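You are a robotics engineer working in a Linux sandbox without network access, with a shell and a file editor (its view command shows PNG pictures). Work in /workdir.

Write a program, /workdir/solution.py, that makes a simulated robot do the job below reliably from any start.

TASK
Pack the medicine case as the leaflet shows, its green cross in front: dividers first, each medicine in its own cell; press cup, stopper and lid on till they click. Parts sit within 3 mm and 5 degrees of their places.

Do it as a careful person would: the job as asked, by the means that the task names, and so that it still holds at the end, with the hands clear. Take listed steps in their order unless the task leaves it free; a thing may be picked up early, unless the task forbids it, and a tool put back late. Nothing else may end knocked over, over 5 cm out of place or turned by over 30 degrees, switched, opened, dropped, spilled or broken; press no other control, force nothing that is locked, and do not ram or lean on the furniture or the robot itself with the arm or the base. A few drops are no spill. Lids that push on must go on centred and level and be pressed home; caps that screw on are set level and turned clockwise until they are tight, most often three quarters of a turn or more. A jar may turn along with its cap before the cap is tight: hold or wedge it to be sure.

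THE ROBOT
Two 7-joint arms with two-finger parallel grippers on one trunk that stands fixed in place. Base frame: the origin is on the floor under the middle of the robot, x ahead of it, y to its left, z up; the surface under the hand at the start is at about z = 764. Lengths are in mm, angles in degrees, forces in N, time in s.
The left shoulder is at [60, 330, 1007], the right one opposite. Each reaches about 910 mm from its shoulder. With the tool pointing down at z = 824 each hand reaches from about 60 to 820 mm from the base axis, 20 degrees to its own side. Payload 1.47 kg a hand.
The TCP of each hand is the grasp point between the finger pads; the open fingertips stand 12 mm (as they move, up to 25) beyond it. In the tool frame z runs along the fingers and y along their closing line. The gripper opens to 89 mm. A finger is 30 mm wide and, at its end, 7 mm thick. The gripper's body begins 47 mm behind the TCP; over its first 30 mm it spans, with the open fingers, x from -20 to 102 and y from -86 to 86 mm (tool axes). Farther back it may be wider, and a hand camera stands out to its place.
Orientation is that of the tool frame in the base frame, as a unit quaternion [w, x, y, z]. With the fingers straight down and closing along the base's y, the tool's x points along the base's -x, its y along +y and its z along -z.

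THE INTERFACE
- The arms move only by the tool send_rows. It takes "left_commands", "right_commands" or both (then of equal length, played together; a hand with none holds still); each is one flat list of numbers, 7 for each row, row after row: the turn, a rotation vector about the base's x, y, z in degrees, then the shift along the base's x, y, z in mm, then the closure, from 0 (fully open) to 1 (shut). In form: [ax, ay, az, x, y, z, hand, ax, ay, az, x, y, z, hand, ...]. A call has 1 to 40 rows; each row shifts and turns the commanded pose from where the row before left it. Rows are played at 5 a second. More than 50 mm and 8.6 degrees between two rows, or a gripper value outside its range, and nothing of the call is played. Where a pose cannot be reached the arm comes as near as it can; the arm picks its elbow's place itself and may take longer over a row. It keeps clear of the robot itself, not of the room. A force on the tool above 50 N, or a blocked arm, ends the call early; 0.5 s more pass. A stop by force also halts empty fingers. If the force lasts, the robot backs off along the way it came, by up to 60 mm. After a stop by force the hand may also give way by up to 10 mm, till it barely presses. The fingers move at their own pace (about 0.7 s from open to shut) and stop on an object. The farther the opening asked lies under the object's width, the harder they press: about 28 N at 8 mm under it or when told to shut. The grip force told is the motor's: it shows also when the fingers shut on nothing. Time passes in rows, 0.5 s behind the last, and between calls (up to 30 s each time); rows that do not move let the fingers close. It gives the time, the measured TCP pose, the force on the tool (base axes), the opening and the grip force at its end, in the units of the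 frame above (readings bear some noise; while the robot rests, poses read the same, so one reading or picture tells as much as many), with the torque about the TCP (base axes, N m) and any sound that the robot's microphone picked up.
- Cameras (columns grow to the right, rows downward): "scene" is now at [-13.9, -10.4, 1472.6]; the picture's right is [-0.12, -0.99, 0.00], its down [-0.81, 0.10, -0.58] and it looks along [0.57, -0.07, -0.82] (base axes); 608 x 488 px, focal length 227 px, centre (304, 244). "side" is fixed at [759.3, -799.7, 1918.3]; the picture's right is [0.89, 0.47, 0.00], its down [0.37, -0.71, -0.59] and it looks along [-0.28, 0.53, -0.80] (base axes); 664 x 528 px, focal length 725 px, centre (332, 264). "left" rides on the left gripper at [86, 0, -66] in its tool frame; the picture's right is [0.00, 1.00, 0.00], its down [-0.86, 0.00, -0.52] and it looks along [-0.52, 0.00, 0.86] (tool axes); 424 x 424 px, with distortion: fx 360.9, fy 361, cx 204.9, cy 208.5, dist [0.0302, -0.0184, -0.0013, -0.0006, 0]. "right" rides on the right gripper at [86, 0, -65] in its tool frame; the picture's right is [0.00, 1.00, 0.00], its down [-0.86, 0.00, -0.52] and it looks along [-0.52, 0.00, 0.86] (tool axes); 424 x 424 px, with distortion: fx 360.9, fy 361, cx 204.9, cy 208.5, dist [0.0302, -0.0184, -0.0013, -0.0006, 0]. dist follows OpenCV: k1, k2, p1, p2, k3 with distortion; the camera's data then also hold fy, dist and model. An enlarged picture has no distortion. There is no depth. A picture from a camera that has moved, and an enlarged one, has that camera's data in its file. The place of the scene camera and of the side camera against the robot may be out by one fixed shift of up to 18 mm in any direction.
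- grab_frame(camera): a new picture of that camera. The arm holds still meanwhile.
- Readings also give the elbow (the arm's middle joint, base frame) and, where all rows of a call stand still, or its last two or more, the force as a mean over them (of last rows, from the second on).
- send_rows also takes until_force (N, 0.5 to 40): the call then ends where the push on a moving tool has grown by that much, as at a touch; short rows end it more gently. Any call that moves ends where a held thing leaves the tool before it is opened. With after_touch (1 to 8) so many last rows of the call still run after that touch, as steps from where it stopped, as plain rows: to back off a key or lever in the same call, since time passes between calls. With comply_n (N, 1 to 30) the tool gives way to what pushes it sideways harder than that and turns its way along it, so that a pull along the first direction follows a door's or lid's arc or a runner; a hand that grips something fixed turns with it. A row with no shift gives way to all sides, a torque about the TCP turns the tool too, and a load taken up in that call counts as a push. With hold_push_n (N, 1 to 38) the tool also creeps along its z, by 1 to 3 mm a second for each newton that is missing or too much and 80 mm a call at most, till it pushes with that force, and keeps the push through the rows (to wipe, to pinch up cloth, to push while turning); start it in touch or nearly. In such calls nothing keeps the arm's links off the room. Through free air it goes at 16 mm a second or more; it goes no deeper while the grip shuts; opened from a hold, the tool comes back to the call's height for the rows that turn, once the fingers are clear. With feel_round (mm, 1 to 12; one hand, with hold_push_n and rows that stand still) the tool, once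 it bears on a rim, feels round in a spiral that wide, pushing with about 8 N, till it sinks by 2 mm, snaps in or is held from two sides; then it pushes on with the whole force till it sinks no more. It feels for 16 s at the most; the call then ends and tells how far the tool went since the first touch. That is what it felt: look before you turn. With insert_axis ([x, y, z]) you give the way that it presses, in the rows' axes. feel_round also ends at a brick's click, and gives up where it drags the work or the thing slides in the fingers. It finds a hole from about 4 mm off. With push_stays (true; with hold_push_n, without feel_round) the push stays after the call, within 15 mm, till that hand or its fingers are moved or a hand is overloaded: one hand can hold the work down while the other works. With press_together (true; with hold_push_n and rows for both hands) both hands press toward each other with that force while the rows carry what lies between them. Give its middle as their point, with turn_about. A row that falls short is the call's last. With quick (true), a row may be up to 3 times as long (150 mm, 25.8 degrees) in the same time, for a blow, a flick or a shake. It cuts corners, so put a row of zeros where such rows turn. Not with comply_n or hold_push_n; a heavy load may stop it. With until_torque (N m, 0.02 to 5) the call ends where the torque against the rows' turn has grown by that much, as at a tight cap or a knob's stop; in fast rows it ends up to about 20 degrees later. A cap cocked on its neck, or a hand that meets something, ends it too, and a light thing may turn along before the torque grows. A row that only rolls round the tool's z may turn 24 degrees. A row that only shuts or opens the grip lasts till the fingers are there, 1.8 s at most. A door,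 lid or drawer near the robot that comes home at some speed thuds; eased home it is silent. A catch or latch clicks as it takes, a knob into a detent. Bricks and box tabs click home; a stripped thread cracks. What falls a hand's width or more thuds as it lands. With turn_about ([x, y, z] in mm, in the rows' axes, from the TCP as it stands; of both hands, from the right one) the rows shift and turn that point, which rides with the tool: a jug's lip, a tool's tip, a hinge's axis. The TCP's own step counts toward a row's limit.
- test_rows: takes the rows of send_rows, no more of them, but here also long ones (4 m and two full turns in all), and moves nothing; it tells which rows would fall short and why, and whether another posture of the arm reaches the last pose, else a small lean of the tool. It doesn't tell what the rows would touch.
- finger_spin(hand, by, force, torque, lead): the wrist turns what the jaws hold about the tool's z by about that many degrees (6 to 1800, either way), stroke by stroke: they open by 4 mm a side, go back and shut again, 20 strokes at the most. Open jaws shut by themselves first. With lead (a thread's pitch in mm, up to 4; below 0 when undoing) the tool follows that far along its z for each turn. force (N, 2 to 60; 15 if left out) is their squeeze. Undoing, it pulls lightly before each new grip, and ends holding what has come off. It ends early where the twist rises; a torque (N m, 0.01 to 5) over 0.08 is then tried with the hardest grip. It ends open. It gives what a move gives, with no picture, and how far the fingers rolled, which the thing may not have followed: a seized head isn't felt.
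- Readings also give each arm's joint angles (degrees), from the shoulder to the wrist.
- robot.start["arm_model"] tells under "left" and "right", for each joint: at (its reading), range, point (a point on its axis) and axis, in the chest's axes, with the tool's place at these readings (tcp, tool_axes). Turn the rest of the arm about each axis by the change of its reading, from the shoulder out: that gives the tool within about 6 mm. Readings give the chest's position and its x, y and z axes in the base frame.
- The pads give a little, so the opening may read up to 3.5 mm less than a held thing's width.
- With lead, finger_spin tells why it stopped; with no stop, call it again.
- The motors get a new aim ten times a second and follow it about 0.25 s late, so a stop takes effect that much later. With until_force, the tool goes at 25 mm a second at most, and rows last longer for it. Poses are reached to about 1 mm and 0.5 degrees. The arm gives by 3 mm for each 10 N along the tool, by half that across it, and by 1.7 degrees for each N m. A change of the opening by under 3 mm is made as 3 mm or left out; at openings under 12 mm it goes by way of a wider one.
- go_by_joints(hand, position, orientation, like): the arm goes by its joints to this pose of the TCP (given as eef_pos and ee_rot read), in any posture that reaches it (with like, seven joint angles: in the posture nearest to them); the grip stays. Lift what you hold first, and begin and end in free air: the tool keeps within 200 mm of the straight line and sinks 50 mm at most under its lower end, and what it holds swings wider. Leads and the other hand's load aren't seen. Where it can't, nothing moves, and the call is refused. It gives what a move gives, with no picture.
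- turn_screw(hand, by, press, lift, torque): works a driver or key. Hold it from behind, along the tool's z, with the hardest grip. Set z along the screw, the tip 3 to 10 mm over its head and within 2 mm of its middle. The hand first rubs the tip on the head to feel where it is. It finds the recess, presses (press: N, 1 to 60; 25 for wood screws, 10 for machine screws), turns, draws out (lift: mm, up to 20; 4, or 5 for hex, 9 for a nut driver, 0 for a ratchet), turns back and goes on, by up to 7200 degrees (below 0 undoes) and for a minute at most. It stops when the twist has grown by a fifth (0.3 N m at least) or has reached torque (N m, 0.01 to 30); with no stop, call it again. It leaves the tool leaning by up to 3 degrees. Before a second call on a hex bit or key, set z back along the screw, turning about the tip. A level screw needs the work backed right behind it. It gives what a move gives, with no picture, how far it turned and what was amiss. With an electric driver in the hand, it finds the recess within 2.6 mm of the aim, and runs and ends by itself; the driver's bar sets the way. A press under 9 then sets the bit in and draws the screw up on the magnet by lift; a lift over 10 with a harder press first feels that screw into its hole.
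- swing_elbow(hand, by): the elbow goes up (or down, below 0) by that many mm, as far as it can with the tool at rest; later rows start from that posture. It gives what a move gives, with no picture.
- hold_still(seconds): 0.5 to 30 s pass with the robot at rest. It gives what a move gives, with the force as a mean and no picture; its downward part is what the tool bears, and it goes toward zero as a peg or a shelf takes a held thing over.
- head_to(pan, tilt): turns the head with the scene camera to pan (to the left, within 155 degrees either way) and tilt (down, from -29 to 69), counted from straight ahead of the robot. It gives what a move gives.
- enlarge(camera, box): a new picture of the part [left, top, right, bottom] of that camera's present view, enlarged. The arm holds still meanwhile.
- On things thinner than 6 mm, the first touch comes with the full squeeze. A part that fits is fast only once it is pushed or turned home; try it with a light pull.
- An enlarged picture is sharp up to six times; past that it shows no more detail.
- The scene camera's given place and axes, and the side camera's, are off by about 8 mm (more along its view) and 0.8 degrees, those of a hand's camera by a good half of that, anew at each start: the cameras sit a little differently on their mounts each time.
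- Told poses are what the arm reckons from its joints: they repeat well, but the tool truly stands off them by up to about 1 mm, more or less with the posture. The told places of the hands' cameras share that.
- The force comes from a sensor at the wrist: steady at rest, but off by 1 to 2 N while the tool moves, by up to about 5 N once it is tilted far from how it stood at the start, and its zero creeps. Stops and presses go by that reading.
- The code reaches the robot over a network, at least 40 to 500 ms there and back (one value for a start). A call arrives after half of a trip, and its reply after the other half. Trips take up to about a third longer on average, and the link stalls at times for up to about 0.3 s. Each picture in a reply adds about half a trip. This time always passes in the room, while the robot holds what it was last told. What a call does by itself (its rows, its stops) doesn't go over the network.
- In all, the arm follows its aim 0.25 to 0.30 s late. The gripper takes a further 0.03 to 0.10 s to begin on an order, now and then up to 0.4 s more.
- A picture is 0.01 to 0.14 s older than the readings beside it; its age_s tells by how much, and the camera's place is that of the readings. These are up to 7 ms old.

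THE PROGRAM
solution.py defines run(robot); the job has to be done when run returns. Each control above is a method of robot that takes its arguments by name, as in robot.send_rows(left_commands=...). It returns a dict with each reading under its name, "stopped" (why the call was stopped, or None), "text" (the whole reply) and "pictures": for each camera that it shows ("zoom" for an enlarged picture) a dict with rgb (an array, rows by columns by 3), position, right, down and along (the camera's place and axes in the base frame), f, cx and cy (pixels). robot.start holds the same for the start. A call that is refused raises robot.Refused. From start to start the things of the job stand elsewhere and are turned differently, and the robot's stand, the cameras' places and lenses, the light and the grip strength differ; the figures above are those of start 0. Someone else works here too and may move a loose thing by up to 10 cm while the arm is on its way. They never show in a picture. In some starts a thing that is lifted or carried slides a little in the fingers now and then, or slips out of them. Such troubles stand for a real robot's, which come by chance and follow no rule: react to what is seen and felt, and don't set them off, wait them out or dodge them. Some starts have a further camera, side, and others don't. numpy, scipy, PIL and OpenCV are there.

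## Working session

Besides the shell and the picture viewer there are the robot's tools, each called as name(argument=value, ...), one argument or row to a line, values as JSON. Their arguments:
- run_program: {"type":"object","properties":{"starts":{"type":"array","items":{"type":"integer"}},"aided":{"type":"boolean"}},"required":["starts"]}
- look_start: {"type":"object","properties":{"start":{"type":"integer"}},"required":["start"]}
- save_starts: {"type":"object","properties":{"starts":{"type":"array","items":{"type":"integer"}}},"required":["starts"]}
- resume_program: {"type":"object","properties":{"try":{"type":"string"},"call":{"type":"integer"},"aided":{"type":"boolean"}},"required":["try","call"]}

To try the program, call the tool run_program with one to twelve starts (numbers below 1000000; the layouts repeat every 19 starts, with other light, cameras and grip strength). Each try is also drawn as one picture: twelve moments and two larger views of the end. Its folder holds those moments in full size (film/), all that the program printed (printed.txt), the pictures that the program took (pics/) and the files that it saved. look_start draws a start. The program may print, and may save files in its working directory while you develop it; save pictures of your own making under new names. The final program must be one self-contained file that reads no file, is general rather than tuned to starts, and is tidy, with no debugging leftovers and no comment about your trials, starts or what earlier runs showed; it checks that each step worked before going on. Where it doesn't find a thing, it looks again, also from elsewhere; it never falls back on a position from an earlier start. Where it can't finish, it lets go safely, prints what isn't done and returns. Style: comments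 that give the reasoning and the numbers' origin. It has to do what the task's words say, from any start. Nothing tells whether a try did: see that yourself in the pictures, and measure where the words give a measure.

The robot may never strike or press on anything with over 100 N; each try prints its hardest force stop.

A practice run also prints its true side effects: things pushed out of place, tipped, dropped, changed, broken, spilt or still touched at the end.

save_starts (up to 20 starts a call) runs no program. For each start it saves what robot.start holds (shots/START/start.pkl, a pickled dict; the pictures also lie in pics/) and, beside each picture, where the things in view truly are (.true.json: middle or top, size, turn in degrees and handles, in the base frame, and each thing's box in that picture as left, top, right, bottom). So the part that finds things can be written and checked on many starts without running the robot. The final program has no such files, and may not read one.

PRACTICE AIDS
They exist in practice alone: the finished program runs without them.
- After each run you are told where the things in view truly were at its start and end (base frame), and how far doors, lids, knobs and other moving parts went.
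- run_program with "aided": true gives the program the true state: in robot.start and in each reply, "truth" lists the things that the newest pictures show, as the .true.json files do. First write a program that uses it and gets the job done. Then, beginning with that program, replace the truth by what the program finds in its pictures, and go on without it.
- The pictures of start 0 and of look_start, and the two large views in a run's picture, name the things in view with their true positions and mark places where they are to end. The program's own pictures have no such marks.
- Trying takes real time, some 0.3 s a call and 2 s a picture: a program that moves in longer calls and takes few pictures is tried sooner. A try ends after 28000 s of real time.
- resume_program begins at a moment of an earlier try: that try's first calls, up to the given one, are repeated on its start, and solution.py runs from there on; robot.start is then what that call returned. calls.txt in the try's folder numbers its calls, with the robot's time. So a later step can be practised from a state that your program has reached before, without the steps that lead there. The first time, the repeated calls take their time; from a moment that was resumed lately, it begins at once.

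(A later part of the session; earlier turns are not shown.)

```bash
cd /workdir; cat src/d_arm.py src/e_parts.py
```

```text
# ------------------------------------------------------------------------------------- arms

FULL_OPENING = 88.9
ROW_SHIFT, ROW_TURN, MOST_ROWS = 45.0, 8.0, 40      # a little under the interface's limits
CAMERA_AT = np.array([86.0, 0.0, -66.0])            # in the tool frame, as the interface tells
CAMERA_ALONG = np.array([-0.518, 0.0, 0.855])
WRIST_BEHIND, WRIST_ASIDE = 247.0, 76.0             # from the TCP to joint 6, from arm_model
LONGEST_REACH = 636.0                               # shoulder to joint 6; 649 is fully stretched
JOINT_MARGIN = np.array([20, 10, 20, 8, 40, 10, 20])    # the arm picks its own elbow: leave room


def fingertip(opening):
    """How far the fingertips stand beyond the TCP; they swing on links 55 mm long."""
    return math.sqrt(55 ** 2 - (opening / 2 - 9) ** 2) - 30


@functools.lru_cache(maxsize=None)
def gripper(opening):
    """The gripper in the tool frame: its fingers, the whole of it, and points all over it.

    The sizes are the interface's, filled in from the cameras' pictures of the hands.
    """
    y, tip = opening / 2, fingertip(opening)
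    pads, links = [], []
    for s in (-1, 1):
        pads += [box(31, (s * y, s * (y + 6.5)), (tip - 39, tip)),
                 box(16, (s * (y + 6.5), s * (y + 12.5)), (tip - 40, tip - 7.5))]
        knee_y, knee_z = 52 + 0.4 * opening, -39 - 0.34 * opening
        outline = [(13.5, y + 4.5, tip - 40), (13.5, y + 17.5, tip - 40), (6, y + 12.5, tip - 22),
                   (7, knee_y, knee_z + 6), (7, knee_y, knee_z - 8), (15, 20, -75), (15, 50, -85)]
        links += [Solid([(t * a, s * b, c) for a, b, c in outline for t in (-1, 1)])]
    camera = [(68, -52), (88, -47), (103, -66), (103, -92), (30, -90), (30, -150)]
    body = [Solid([(s * x, t * 50, z) for x, z in ((20, -47), (33, -150))
                   for s in (-1, 1) for t in (-1, 1)]),
            Solid([(x, s * 15, z) for x, z in camera for s in (-1, 1)]),
            box((-57, -30), 50, (-118, -80)),
            lathe(None, (41, -260), (41, -150), sides=12)]
    points = ([s.surface(4.5) for s in pads] + [s.surface(8) for s in links]
              + [s.surface(13) for s in body])
    return Shape(*pads, *links), Shape(*pads, *links, *body), np.vstack(points)


def capsule(a, b, radius):
    corners = unit(np.array([d for d in itertools.product((-1, 0, 1), repeat=3) if any(d)], float))
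    return Solid(np.vstack([a + radius * corners, b + radius * corners]))


class Link:
    """The robot, with its latest readings and the number of clicks heard so far."""

    def __init__(self, robot):
        self.robot, self.readings, self.clicks = robot, dict(robot.start), 0

    def call(self, control, **arguments):
        try:
            reply = getattr(self.robot, control)(**arguments)
        except self.robot.Refused as refusal:
            raise Trouble(f"{control} was refused: {refusal}") from None
        self.readings.update(reply)
        self.clicks += any(word in str(reply.get("heard")) for word in ("click", "snap"))
        return reply


class Arm:
    """One arm. Rows are steps from the commanded pose, so that pose is tracked in `aim`.

    `held` is None, or the part that the fingers have in the `hold`; `in_hand` is that part's pose
    in the tool frame.
    """

    def __init__(self, link, name):
        self.link, self.name, self.camera = link, name, Camera(name)
        self.side = 1 if name == "left" else -1
        start = link.robot.start
        self.model = {k: np.array(v) for k, v in start["arm_model"][name].items()}
        self.chest = pose(start["chest position"], np.array(start["chest axes"]).T)
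        self.shoulder = apply(self.chest, self.model["point"][0])
        self.aim, self.asked = self.pose, self.opening
        self.held = self.hold = self.in_hand = None

    def reading(self, what):
        return np.array(self.link.readings[f"{self.name}_{what}"], float)

    @property
    def pose(self):
        w, x, y, z = self.reading("ee_rot")
        told = pose(self.reading("eef_pos"), Rotation.from_quat([x, y, z, w]).as_matrix())
        return self.camera.offset @ told

    @property
    def opening(self):
        return float(self.reading("gripper_width"))

    @property
    def force(self):
        return self.reading("wrist_force")

    def grips(self, hold):
        """The pads give by up to 3.5 mm, and the motor pushes only against something."""
        return (max(hold.width - 4.3, 0.4) < self.opening < hold.width + 2
                and self.reading("gripper_force") > 2)

    def forward(self, joints):
        """The tool's pose at these joint angles, and each joint's axis and a point on it."""
        T, axes, points = self.chest, [], []
        turns = Rotation.from_rotvec(self.model["axis"] * (joints - self.model["at"])[:, None],
                                     degrees=True).as_matrix()
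        for R, axis, point in zip(turns, self.model["axis"], self.model["point"]):
            axes.append(T[:3, :3] @ axis)
            points.append(apply(T, point))
            T = T @ pose(point - R @ point, R)
        tool = T @ pose(self.model["tcp"], self.model["tool_axes"].T)
        return tool, np.array(axes), np.array(points)

    def bones(self, joints):
        """The shoulder, the elbow, the two wrist joints and the gripper's root."""
        tool, _, points = self.forward(joints)
        return np.vstack([points[[1, 3, 5]], apply(tool, [[0, 0, -WRIST_BEHIND], [0, 0, -150]])])

    def body(self, joints=None):
        """The whole arm as the other arm's obstacle: its links are some 100 mm thick."""
        joints = self.reading("joint angles") if joints is None else joints
        bones = self.bones(joints)
        hand = Solid(apply(self.forward(joints)[0], box((-85, 130), 230, (-150, 50)).points))
        links = [capsule(a, b, 85) for a, b in zip(bones, bones[1:])]
        return Shape(hand, *links), np.eye(4)

    def stretch(self, T):
        """The least distance from the shoulder to the wrist with which the tool can be at T."""
        d = T[:3, 3] - WRIST_BEHIND * T[:3, 2] - self.shoulder
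        along = d @ T[:3, 2]
        return math.hypot(along, math.sqrt(max(d @ d - along ** 2, 0)) - WRIST_ASIDE)

    def posture(self, T, margin=1.0):
        """Joint angles for T with the elbow straight up; None if they are near their limits."""
        if not 140 + 35 * margin < self.stretch(T) < LONGEST_REACH + 10 * (1 - margin):
            return None
        d = T[:3, 3] - WRIST_BEHIND * T[:3, 2] - self.shoulder
        joints = np.array([-self.side * heading(d), 15, 0, 100, 0, 65, 0.0])
        free = [0, 1, 3, 4, 5, 6]
        for count in range(30):
            tool, axes, points = self.forward(joints)
            if count == 0:      # begin with joint 7 on the right side of its circle
                z = tool[:3, 2]
                x = T[:3, 0] - T[:3, 2] * (T[:3, 0] @ z) / max(T[:3, 2] @ z, 0.3)
                joints[6] = math.degrees(math.atan2(np.cross(tool[:3, 0], x) @ axes[6],
                                                    tool[:3, 0] @ x))
                continue
            error = difference(T, tool) * [1, 1, 1, 4, 4, 4]    # a degree counts as 4 mm
            if np.abs(error).max() < 0.3:
                joints[6] = (joints[6] + 180) % 360 - 180
                low, high = self.model["range"].T
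                room = np.minimum(joints - low, high - joints)
                folded = joints[1] < -56 + 6 * margin       # the elbow would meet the trunk
                return joints if (room > margin * JOINT_MARGIN).all() and not folded else None
            J = np.c_[np.cross(axes, tool[:3, 3] - points) * math.pi / 180, 4 * axes][free].T
            step = np.linalg.solve(J.T @ J + 0.02 * np.eye(6), J.T @ error)
            joints[free] += step * min(1, 25 / np.abs(step).max())
            joints[3] = max(joints[3], 26)      # keep the elbow bent the usual way
        return None

    def strain(self, T, joints):
        """A cost for working in this posture: stretched, folded, wound up or with a straight wrist,
        or with the camera on the side from which the other hand has to watch."""
        return ((max(0, self.stretch(T) - 560) / 50) ** 2 + max(0, joints[3] - 145) / 8
                + (joints[6] / 150) ** 4 + max(0, 25 - abs(joints[5])) / 8
                + 0.6 * max(0, -self.side * T[1, 0]))

    def way(self, start, end, T):
        """The (pose, joints) for each row of an even move between two postures; it ends at T."""
        length = np.linalg.norm(T[:3, 3] - self.forward(start)[0][:3, 3])
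        pace = 22 if self.held else 35      # mm a row: a load is carried more gently
        count = math.ceil(max(length / pace, np.abs(end - start).max() / 7, 0.001))
        between = np.linspace(start, end, count + 1)[1:-1]
        return [(self.forward(joints)[0], joints) for joints in between] + [(T, end)]

    def rows_through(self, poses, step):
        """Rows that lead straight from the aim through the poses, `step` mm at a time at most."""
        closure = float(np.clip(1 - self.asked / FULL_OPENING, 0, 1))
        told, rows = inverse(self.camera.offset) @ np.array([self.aim, *poses]), []
        for A, B in zip(told, told[1:]):
            d = difference(B, A)
            length, angle = np.linalg.norm(d[:3]), np.linalg.norm(d[3:])
            count = max(1, math.ceil(max(length / step, angle / ROW_TURN)))
            # The robot takes shifts to 0.1 mm. Rounding the points, not the steps, loses nothing.
            shifts = np.diff(np.linspace(A[:3, 3], B[:3, 3], count + 1).round(1), axis=0)
            rows += [[*(d[3:] / count).tolist(), *shift, closure] for shift in shifts.tolist()]
        return rows

    def ended_early(self, reply):
        """Why the robot cut a move short, if it did. It then commands the pose that it got to."""
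        fell_short = [text for key, text in reply.items() if "out of reach" in key]
        why = reply["stopped"] or next(iter(fell_short), "")
        if why:
            self.aim = self.pose
        return str(why)

    def move(self, *poses, step=ROW_SHIFT, touch=None, **options):
        """Goes straight through the poses; with `touch` (N), True if that force ended the move."""
        rows = self.rows_through(poses, step)
        if touch:
            options["until_force"] = float(touch)
        for first in range(0, len(rows), MOST_ROWS):
            options[f"{self.name}_commands"] = sum(rows[first:first + MOST_ROWS], [])
            if why := self.ended_early(self.link.call("send_rows", **options)):
                if touch and "as much as was asked" in why:
                    return True
                raise Trouble(f"the {self.name} arm stopped: {why}")
        self.aim = poses[-1]
        return False

    def bumps(self, *poses):
        """Goes gently through the poses; True if something is in the way.

        The force reads up to 5 N wrong while the tool moves, so a stop counts only if a slower
        try meets it too.
        """
        return self.move(*poses, step=5, touch=4.5) and self.move(poses[-1], step=1.5, touch=7)

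    def open_to(self, width):
        self.asked = min(width, FULL_OPENING)
        self.move(self.aim)

    def go_by_joints(self, T, joints):
        """Goes to T in about this posture; False if the robot refuses that."""
        told = inverse(self.camera.offset) @ T
        x, y, z, w = Rotation.from_matrix(told[:3, :3]).as_quat()
        try:
            reply = self.link.call("go_by_joints", hand=self.name, position=told[:3, 3].tolist(),
                                   orientation=[w, x, y, z], like=joints.tolist())
        except Trouble:
            return False
        if why := self.ended_early(reply):
            raise Trouble(f"the {self.name} arm stopped: {why}")
        self.aim = T
        return True


# -------------------------------------------------------------------------------- the parts
# All sizes were measured in the hand cameras' pictures. The case's frame has its origin under the
# middle of its foot, x away from the green cross and y to the left, as the leaflet shows it.

FLOOR, RIM = 4.0, 40.0              # heights in the case
ROW, PITCH = 27.25, 50.75           # the cells' middles: x is +-ROW, and PITCH apart along y
BOARD_STEP = 8.0                    # the case stands on a board this thick, on the table
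RACK = 12.0                         # the dividers stand in racks this high

# The board, the blocks on it that hold the case's corners and the lid, and all that with the table,
# in the case's frame. BEDROCK is what of them is surely solid, even if judged some mm wrong.
BOARD = box((-110, 220), 840, (-BOARD_STEP, 0))
BLOCKS = Shape(box((137, 183), 146, (0, 9)),
               *[box((i * x, i * 68), (j * y, j * 115), (0, 9))
                 for x, y in ((56, 80), (35, 103)) for i in (-1, 1) for j in (-1, 1)])
GROUND = Shape(box(3000, 3000, (-500, -BOARD_STEP)), BOARD, *BLOCKS.solids)
BEDROCK = Shape(box(3000, 3000, (-500, -BOARD_STEP - 6)), box((-90, 200), 800, (-500, -6)))
CASE = Shape(box(112, 206, (0.7, 4.7), "white"), *frame(112, 206, 3, (4.7, RIM), "white"),
             spacing=4)
CROSS = box((-56.1, -56), 16, (12, 28)).surface(2)
LEAFLET = Shape(Solid([(x, y, z) for x, z in ((-96.5, 0), (55, 262), (96.5, 0))
                       for y in (-210, 210)], "white"), spacing=8)
HANDLE = Shape(bevelled(12, 79, (74, 84), 1.2, "teal"), box(12, (-39, -31), (58.4, 75), "teal"),
               box(12, (31, 39), (58.4, 75), "teal"))
LID = Shape(*HANDLE.solids, *frame(120, 213.6, 3.2, (0, 11.3), "teal"), box(112, 206, (8, 58.4)),
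            spacing=4)
LONG_DIVIDER = Shape(
    plate((-96.5, 0), (96.5, 0), (99.5, 3), (99.5, 17), (-99.5, 17), (-99.5, 3)),
    *[plate((a, 17), (b, 17), (b, 34), (a, 34))
      for a, b in ((-99.5, -52.75), (-48.75, -2), (2, 48.75), (52.75, 99.5))], spacing=3)
SHORT_DIVIDER = Shape(
    plate((-52.5, 17), (52.5, 17), (52.5, 34), (-52.5, 34)),
    *[plate((2 * s, 0), (49.5 * s, 0), (52.5 * s, 3), (52.5 * s, 17), (2 * s, 17))
      for s in (-1, 1)])


def rack(reach, length):
    """The wooden blocks on either side of a divider that waits to be packed."""
    return Shape(*[box((2.5 * s, reach * s), length, (0, RACK)) for s in (-1, 1)])


def bottle(colour, radius, shoulder, cap_radius, neck, height, cap_colour=None):
    body = lathe(colour, (radius - 2, 0), (radius, 2), *shoulder, (cap_radius, neck))
    cap = lathe(cap_colour or colour, (cap_radius, neck), (cap_radius, height - 1.5),
                (cap_radius - 1.5, height))
    return Shape(body, cap)


# A way to hold a part: the point between the pads and the tool's axes, in the part's frame; the
# width there; how far the fingertips reach past that point (below 0: they go on by feel, down to
# what the part lies on); how far under the width to close (9 mm gives the full 28 N, card and thin
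# plastic get half); how far the tool may be swung about its closing line; and a cost.
Hold = collections.namedtuple("Hold", "point axes width bite squeeze swing cost")


class Part:
    """A thing to pack. `pose` is where it was last measured, None while that isn't known.

    `kind` tells its symmetry and how it can rest; `marker` is the piece of it that has its colour,
    and `label` how far white counts as its own. `sign` tells points of its print that are reddish
    (1) or bluish (-1), and would be white if it were turned over. `goal` is its place in the
    case's frame, or in that of the part `base`, and `entry` how far above that place it first can
    touch anything.
    """

    def __init__(self, name, kind, colour, shape, holds, goal, entry=RIM - FLOOR, clicks=False,
                 base=None, marker=None, label=0.75, sign=None, rack=None):
        self.name, self.kind, self.colour, self.shape, self.holds = name, kind, colour, shape, holds
        self.goal, self.entry, self.clicks, self.base = goal, entry, clicks, base
        self.marker, self.label, self.sign, self.rack = marker or shape, label, sign, rack
        step = 15 if kind == "round" else 180
        self.symmetries = np.array([pose(R=turn(Z, yaw)) for yaw in range(0, 360, step)])
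        self.pose = self.last_seen = None
        self.sure = 0.0             # how much speaks for its being this way up, not the other
        self.hunches = []           # poses in which it may well be, if it has been dropped
        self.ruled_out = []         # points at which it has been looked for in vain
        self.vain_sights = []       # lines of sight along which it could not be made out
        self.tried = []             # tool poses in which it has been taken or set down
        self.borne = None           # the push that it has had from the fingertips, if any
        self.packed = self.clicked = False
        self.fell = False           # it has slipped out, so it may lie any way up, on anything
        self.missed = False         # it has been searched for in vain, ahead of its turn

    @property
    def thing(self):
        return self.shape, self.pose

    def grips(self):
        """Each hold with the tool's poses, in the part's frame, at which only the pads touch."""
        grips = []
        for hold in self.holds:
            for swing in range(-hold.swing, hold.swing + 1, 10):
                R = hold.axes @ turn(Y, swing)
                grip = pose(hold.point + R[:, 2] * (hold.bite - fingertip(hold.width)), R)
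                fingers = apply(grip, gripper(round(hold.width + 1))[2])
                if clearance(fingers, [(self.shape, np.eye(4))], 1) > 0:
                    grips.append((hold, grip))
        return grips

    def join(self, cap):
        """With the cap clicked on the two are one part, which is known and taken by the cap."""
        below = [Solid(s.points, s.colour) for s in self.shape.solids
                 if s.low[2] < cap.goal[2, 3] - 1]
        self.marker = Shape(*[Solid(apply(cap.goal, s.points), s.colour) for s in cap.shape.solids])
        self.shape, self.colour, self.label = Shape(*below, *self.marker.solids), cap.colour, 0
        self.holds = [hold._replace(point=apply(cap.goal, hold.point)) for hold in cap.holds[:1]]
        self.sign = None
        self.__dict__.pop("grips", None)
        self.packed, cap.packed, cap.pose = False, True, None


def cell(row, column):
    """The middle of a cell's floor; row 1 is at the back, -1 in front, column 0 on the left."""
    return pose([row * ROW, (1.5 - column) * PITCH, FLOOR])


def leaflet_steps():
    """The parts in the leaflet's order."""
    def round_part(name, shape, holds, goal, **more):
        """Each hold is given as (height, width, bite, squeeze); the earlier ones are preferred."""
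        holds = [Hold(Z * z, pointing_down(0), width, bite, squeeze, 180, cost)
                 for cost, (z, width, bite, squeeze) in enumerate(holds)]
        return Part(name, "round", shape.solids[0].colour, shape, holds, goal, **more)

    def carton(name, colour, goal):
        holds = [Hold(Z * z, pointing_down(yaw), width, 9, 4, 180, cost)
                 for cost, z in enumerate((55, 44, 14)) for width, yaw in ((31, 0), (42, 90))]
        # The white band on the wide faces runs from 23.5 to 45 mm: not quite in the middle.
        below_band = np.array([(x, y, 21.2) for x in range(-16, 17, 2) for y in (-15.8, 15.8)])
        return Part(name, "carton", colour, Shape(box(42, 31, (0, 64), colour)), holds, goal,
                    sign=(1, below_band))

    def divider(name, shape, offsets, end, goal, rack):
        """Held by its faces; if it lies flat, by its edges near one `end`, to be handed over."""
        holds = [Hold(np.array([0, y, 25.5]), pointing_down(90), 3, 8.5, 9, 40, 0) for y in offsets]
        holds += [Hold(np.array([0, y, 17]), np.array([s * Y, s * Z, X]).T, 34, -1.5, 5, 0, 4)
                  for y in (-end, end) for s in (-1, 1)]
        return Part(name, "divider", "teal", shape, holds, goal, label=0, rack=rack)

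    tube = round_part("tablet tube",
                      Shape(Pipe(lathe("orange", (16.7, 0), (18, 1.4), (18, 58)), 15.8, 1)),
                      [(49, 36, 9, 4.5), (38, 36, 9, 4.5), (12, 36, 9, 4.5)], cell(1, 2),
                      sign=(1, lathe(None, (18.4, 40), (18.4, 44)).points))   # above its label
    syrup = round_part("syrup", bottle("brown", 20, [(20, 48)], 11.6, 56.5, 74, "white"),
                       [(66, 23.2, 7, 9), (40, 40, 8, 9), (12, 40, 8, 9)], cell(1, 0))
    stopper = round_part("stopper", Shape(lathe("white", (13.5, 0), (15.5, 3), (15.5, 8)),
                                          lathe("white", (18, 8), (18, 18.5), (16.5, 20))),
                         [(14.5, 36, 5, 9), (17.5, 36, 5, 9), (9, 36, 6, 9)],
                         pose(Z * 50), entry=8, clicks=True, base=tube)
    # To turn it over from upside down, the pads' corners have to reach its rim from the plug's end.
    stopper.holds.append(Hold(Z * 1, pointing_down(0, -125), 36, 7.5, 9, 10, 3))
    return [
        divider("long divider", LONG_DIVIDER, [0], 88, pose([0, 0, FLOOR]), rack(14.5, 140)),
        # A short divider is held beside its middle, where it has to come down on the long one.
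        *[divider(f"short divider {k + 1}", SHORT_DIVIDER, [-26.5, 26.5], 33,
                  pose([0, (k - 1) * PITCH, FLOOR], turn(Z, 90)), rack(22.5, 80))
          for k in range(3)],
        carton("plasters", "red", cell(1, 3)),
        tube,
        round_part("gauze", Shape(lathe("white", (16, 0), (18, 2), (18, 60), (16, 62))),
                   [(52, 36, 9, 4.5), (40, 36, 9, 4.5), (12, 36, 9, 4.5)], cell(1, 1),
                   sign=(-1, lathe(None, (18.4, 40.3), (18.4, 41.7)).points)),  # its label's stripe
        syrup,
        stopper,
        round_part("cup", Shape(Pipe(lathe("pink", (15.1, 0), (14.65, 19.5)), 13.5, -1)),
                   [(14, 29.6, 5, 4.5), (17.5, 29.5, 5, 4.5), (2.5, 30.1, 5, 4.5)],
                   pose(Z * 57.2), entry=17, clicks=True, base=syrup, label=0),
        round_part("balm", bottle("green", 20, [(20, 36.5), (19.2, 41.2)], 15, 46, 60),
                   [(54, 30, 6, 9), (32, 40, 8, 9), (10, 40, 8, 9)], cell(-1, 3)),
        round_part("lotion", bottle("purple", 20, [(20, 50)], 11.4, 58, 76),
                   [(68, 22.8, 7, 9), (41, 40, 8, 9), (12, 40, 8, 9)], cell(-1, 2)),
        carton("saline", "yellow", cell(-1, 1)),
        round_part("eye drops", bottle("blue", 17.5, [(17.5, 40)], 8.9, 47.5, 66),
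                   [(58, 17.8, 7, 9), (34, 35, 8, 9), (12, 35, 8, 9)], cell(-1, 0)),
        Part("lid", "lid", "teal", LID, [Hold(Z * 79, pointing_down(90), 12, 9, 9, 30, 0),
                                         Hold(Z * 78, pointing_down(0), 79, 8, 9, 30, 2)],
             pose(Z * (RIM - 8)), entry=8, clicks=True, marker=HANDLE, label=0)]
```

```bash
cd /workdir; cat src/z_drag.py src/z_harness.py; cat t77.py t78.py t79.py; ls runs | tail -30
```

```text
# ---- development: drops low parts into narrow places, to practise dragging
import random as _random
_rng = _random.Random()
_ORDER = ['short divider 2', 'tablet tube', 'stopper', 'syrup', 'cup']
_survey = Workcell.survey
def _new_survey(self):
    _survey(self); _rng.seed(str(self.link.robot.start['left_eef_pos']) + 'd1'); self.dropped = set()
    self.parts.sort(key=lambda p: _ORDER.index(p.name) if p.name in _ORDER else 9)
Workcell.survey = _new_survey
_advance = Job.advance
def _new_advance(self, part):
    if all(p.packed for p in self.parts if p.name in _ORDER): raise RuntimeError('test over')
    return _advance(self, part)
Job.advance = _new_advance
_drag = Job.drag
def _new_drag(self, part):
    before = part.last_seen; self.note('DRAG from', part, apply(inverse(self.case), before), tilt(part.pose))
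    r = _drag(self, part); self.note('DRAG by', part, r, part.last_seen - before); return r
Job.drag = _new_drag
_put = Job.put
def _new_put(self, arm, goal, for_good):
    part = arm.held
    if part.name in ('short divider 2', 'stopper', 'cup') and part.name not in self.dropped:
        self.dropped.add(part.name)
        for _ in range(30):
            u = _rng.uniform
            spot = [u(-40, 20), u(128, 156)] if part.kind == 'divider' else _rng.choice([[76, u(-70, 70)], [u(-20, 20), -124], [u(-20, 20), 124], [-76, u(-60, 60)]])
            put = self.stance(arm, part, shifted(goal, Z * 60), arm.hold, inverse(arm.in_hand), self.obstacles(), CARRY)
            T = shifted(put.tool, apply(self.case, [*spot, 3]) - put.at[:3, 3])
            if part.kind == 'divider': T = pose(T[:3, 3], turn(X, _rng.choice([-12, 12])) @ T[:3, :3])
            z = next((z for z in range(0, 60, 5) if self.fits(arm, shifted(T, Z * z), self.obstacles(), 2) and self.room(arm, shifted(T, Z * z), arm.posture(shifted(T, Z * z)), self.obstacles(), max(14, arm.hold.width + 6)) > 1), None)
            if z is not None: break
        self.travel(arm, shifted(T, Z * 110)); arm.move(shifted(T, Z * z), step=10)
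        asked = arm.asked; arm.asked = max(14, arm.hold.width + 6)
        try: arm.move(arm.aim, arm.aim, arm.aim)
        except Trouble: pass
        arm.move(shifted(arm.aim, Z * 50), step=15); arm.open_to(asked)
        self.note('CHAOS', arm.held, z, apply(inverse(self.case), arm.pose[:3, 3]))
        raise Trouble('dropped on purpose')
    return _put(self, arm, goal, for_good)
Job.put = _new_put
_LIMIT[0] = 1500


# ---- development harness: records every call for offline replay
import pickle as _pickle, time as _time, traceback as _tb
np.set_printoptions(precision=1, suppress=True, linewidth=200)
_run = run
_LIMIT = [2100]
_LOG = open('log.txt', 'w')
class _Rec:
    def __init__(s, robot):
        s.r = robot; s.Refused = robot.Refused; s.start = robot.start; s.log = []; s.tag = ''; s.snaps = []; s.now = 0
    def __getattr__(s, name):
        def f(**kw):
            t0 = _time.time()
            if s.log and s.now > _LIMIT[0]: raise RuntimeError('time limit')
            try: rep = getattr(s.r, name)(**kw)
            except s.Refused as e:
                s.log.append(dict(call=name, kw=kw, refused=str(e), tag=s.tag)); print('  [c%d refused] %s' % (len(s.log), str(e)[:150]), file=_LOG); raise
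            s.now = rep.get('t', s.now)
            keep = dict(rep); keep.pop('text', None)
            keep['pictures'] = {c: dict(p, rgb=cv2.imencode('.png', p['rgb'], [cv2.IMWRITE_PNG_COMPRESSION, 1])[1]) for c, p in rep.get('pictures', {}).items()}
            s.log.append(dict(call=name, kw=kw, reply=keep, tag=s.tag, wall=_time.time() - t0))
            if rep.get('stopped') and 'as much as' not in rep['stopped']: print('  [c%d stopped] %s' % (len(s.log), rep['stopped'][:90]), file=_LOG)
            if rep.get('heard'): print('  [c%d heard] %s' % (len(s.log), rep['heard']), file=_LOG)
            return rep
        return f
def _fmt(x):
    if isinstance(x, Sighting): return 'at %s tilt %.1f e%.2f c%.2f s%.1f' % (x.pose[:3, 3], tilt(x.pose), x.edges, x.colour, x.seen)
    if isinstance(x, float): return '%.1f' % x
    return str(x)
def _note(self, what, part, *more):
    rec = self.link.robot; rec.tag = what + ' ' + (part.name if part else '')
    print('c%d t%.0f %s %s' % (len(rec.log), self.link.readings['t'], rec.tag, ' '.join(map(_fmt, more))), file=_LOG, flush=True)
    rec.snaps.append(dict(i=len(rec.log), tag=rec.tag, case=self.case, front=self.front, furniture=[([q.points for q in s.solids], T) for s, T in self.furniture], more={p.name: (p.sure, list(p.hunches), list(p.tried), p.fell, p.borne) for p in self.parts},
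        parts={p.name: (p.pose, p.packed, p.clicked, p.last_seen, list(p.ruled_out)) for p in self.parts},
        arms=[(a.camera.seat, a.camera.offset, a.camera.white, a.aim, a.asked, a.held and a.held.name, a.hold and tuple(a.hold), a.in_hand) for a in self.arms]))
Workcell.note = _note
_print = print
def print(*a, **k):
    _print(*a, **k)
    if 'file' not in k: _print('>>', *a, file=_LOG, flush=True)
def run(robot):
    rec = _Rec(robot); t0 = _time.time()
    try: _run(rec)
    except Exception: print(_tb.format_exc()[-900:])
    finally:
        _pickle.dump(dict(start=rec.start, log=rec.log, snaps=rec.snaps), open('rec.pkl', 'wb'))
        print('wall %.0f s, cpu %.0f s, %d calls, %d pictures' % (_time.time() - t0, _time.process_time(), len(rec.log), sum(len(e.get('reply', {}).get('pictures', {})) for e in rec.log)))
        _LOG.close()
_pack = Job.pack
def _new_pack(self):
    try: _pack(self)
    except Trouble: raise
    except Exception:
        print(_tb.format_exc()[-700:]); raise
Job.pack = _new_pack
exec(open('/workdir/off.py').read())
import re
# number of line-up tries for each divider insertion
cnt=collections.Counter()
for run in sorted(glob.glob('runs/01[89]_*')+glob.glob('runs/02[012]_*')):
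    L=open(run+'/log.txt').read().split('\n'); n=0; last=None; name=None
    for l in L:
        m=re.match(r'c\d+ t\d+ (\w+) (.*)',l)
        if m and m[1]=='plan': n=0
        if m and m[1]=='down' and last=='held': n+=1
        if m and m[1]=='inspect' and n: cnt[(m[2].split(' at ')[0].rstrip(' 123'),n)]+=1; n=0
        if 'does not go in' in l: cnt[(l[3:].split(':')[0].rstrip(' 123'),9)]+=1; n=0; print(run,l)
        if m: last=m[1]
for k in sorted(set(k for k,_ in cnt)): print(k,{n:c for (q,n),c in sorted(cnt.items()) if q==k})
for run,rng in (('022_start127',(113,146)),('022_start133',(140,171))):
    d=load('runs/'+run)
    for i in range(*rng):
        e=d['log'][i]; r=e.get('reply',{})
        if e['call']=='enlarge' and e['kw']['camera']=='left':
            T=r.get('truth') or []
            print(i,[(t['name'][:7],t['centre'],t['yaw'],t.get('tilt')) for t in T if ('short' in t['name'] and t['centre'][2]>800) or 'medicine case' in t['name'] or 'long' in t['name']], np.round(r['left_eef_pos'],1))
exec(open('/workdir/off.py').read())
import re,sys
for run in sorted(glob.glob('runs/01[89]_*')+glob.glob('runs/02[02]_*')):
    txt=open(run+'/log.txt').read()
    if not re.search(r'down short divider \d (2[2-9]|3\d)\.',txt): continue
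    d=pickle.load(open(run+'/rec.pkl','rb')); S=d['snaps']; L=[l for l in txt.split('\n') if re.match(r'c\d+ t',l)]
    assert len(L)==len(S)
    out=[]; 
    for k,(s,l) in enumerate(zip(S,L)):
        if s['tag'].startswith('plan'):
            if len(out)>1: print(run[5:],'\n'.join(out))
            out=[]
        if s['tag'].startswith('held short') and S[k+1]['tag'].startswith('down'):
            i=s['i']; T=[t for j in (i-2,i-1) for t in d['log'][j]['reply'].get('truth') or []]
            sh=[t for t in T if 'short' in t['name'] and t['centre'][2]>815]; lg=[t for t in T if 'long' in t['name']]
            m=k+1
            while S[m+1]['tag'].startswith('down'): m+=1
            left=L[m].split()[6]
            est=np.array(re.search(r'at \[(.*?)\]',l)[1].split(),float)
            K=s['case']
            if sh and lg:
                tr=np.array(sh[-1]['centre']); tk=np.array(lg[-1]['centre'])
                out.append('   %s est-true part %s case %s yaw true part %.0f case %.0f est case %.1f left %s'%(s['tag'][-1],(est-tr)[:2].round(1),(K[:3,3]-tk)[:2].round(1),(sh[-1]['yaw']+90)%180-90,(lg[-1]['yaw'])%180-90,heading(K[:3,0]),left))
exec(open('/workdir/off.py').read())
import re,sys
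R=[]
for run in sorted(glob.glob('runs/01[89]_*')+glob.glob('runs/02[02]_*')):
    txt=open(run+'/log.txt').read()
    d=pickle.load(open(run+'/rec.pkl','rb')); S=d['snaps']; L=[l for l in txt.split('\n') if re.match(r'c\d+ t',l)]
    n=0
    for k,(s,l) in enumerate(zip(S,L)):
        if s['tag'].startswith('plan'): n=0
        if s['tag'].startswith('held') and 'divider' in s['tag'] and k+1<len(S) and S[k+1]['tag'].startswith('down'):
            m=k+1
            while S[m+1]['tag'].startswith('down'): m+=1
            w=L[m].split(); left=float(w[6] if 'short' in s['tag'] else w[5])
            a=[a for a in S[k+1]['arms'] if a[5]][0]; H=a[7]; half=52.5 if 'short' in s['tag'] else 99.5
            ends=apply(H,[[0,-half,0],[0,half,0]]); ends=ends[np.argsort(ends[:,0])]
            mid=apply(H,a[6][0])
            R.append((half,n,left<22,ends[0,1],ends[1,1],mid[1],mid[0],run[5:],ends[0,0])); n+=1
pickle.dump(R,open('/tmp/R.pkl','wb'))
for half in (52.5,99.5):
  for ok in (True,False):
    A=np.array([r[3:6] for r in R if r[0]==half and r[2]==ok and r[1]==0])
    if len(A): print(half,ok,len(A),'mean',A.mean(0),'sd',A.std(0),'max|end| pct',np.percentile(np.abs(A[:,:2]).max(1),[10,50,75,90,100]))
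for r in R:
    if r[0]<60 and (not r[2] or r[1]): print(r[7],r[1],r[2],np.round(r[3:6],1),round(r[8]))
020_start117
020_start118
020_start119
020_start120
020_start121
020_start122
020_start123
020_start124
021_start113
021_start114
021_start115
021_start116
021_start117
021_start118
021_start119
021_start120
021_start121
021_start122
022_start125
022_start126
022_start127
022_start128
022_start129
022_start130
022_start131
022_start132
022_start133
022_start134
022_start135
022_start136
```

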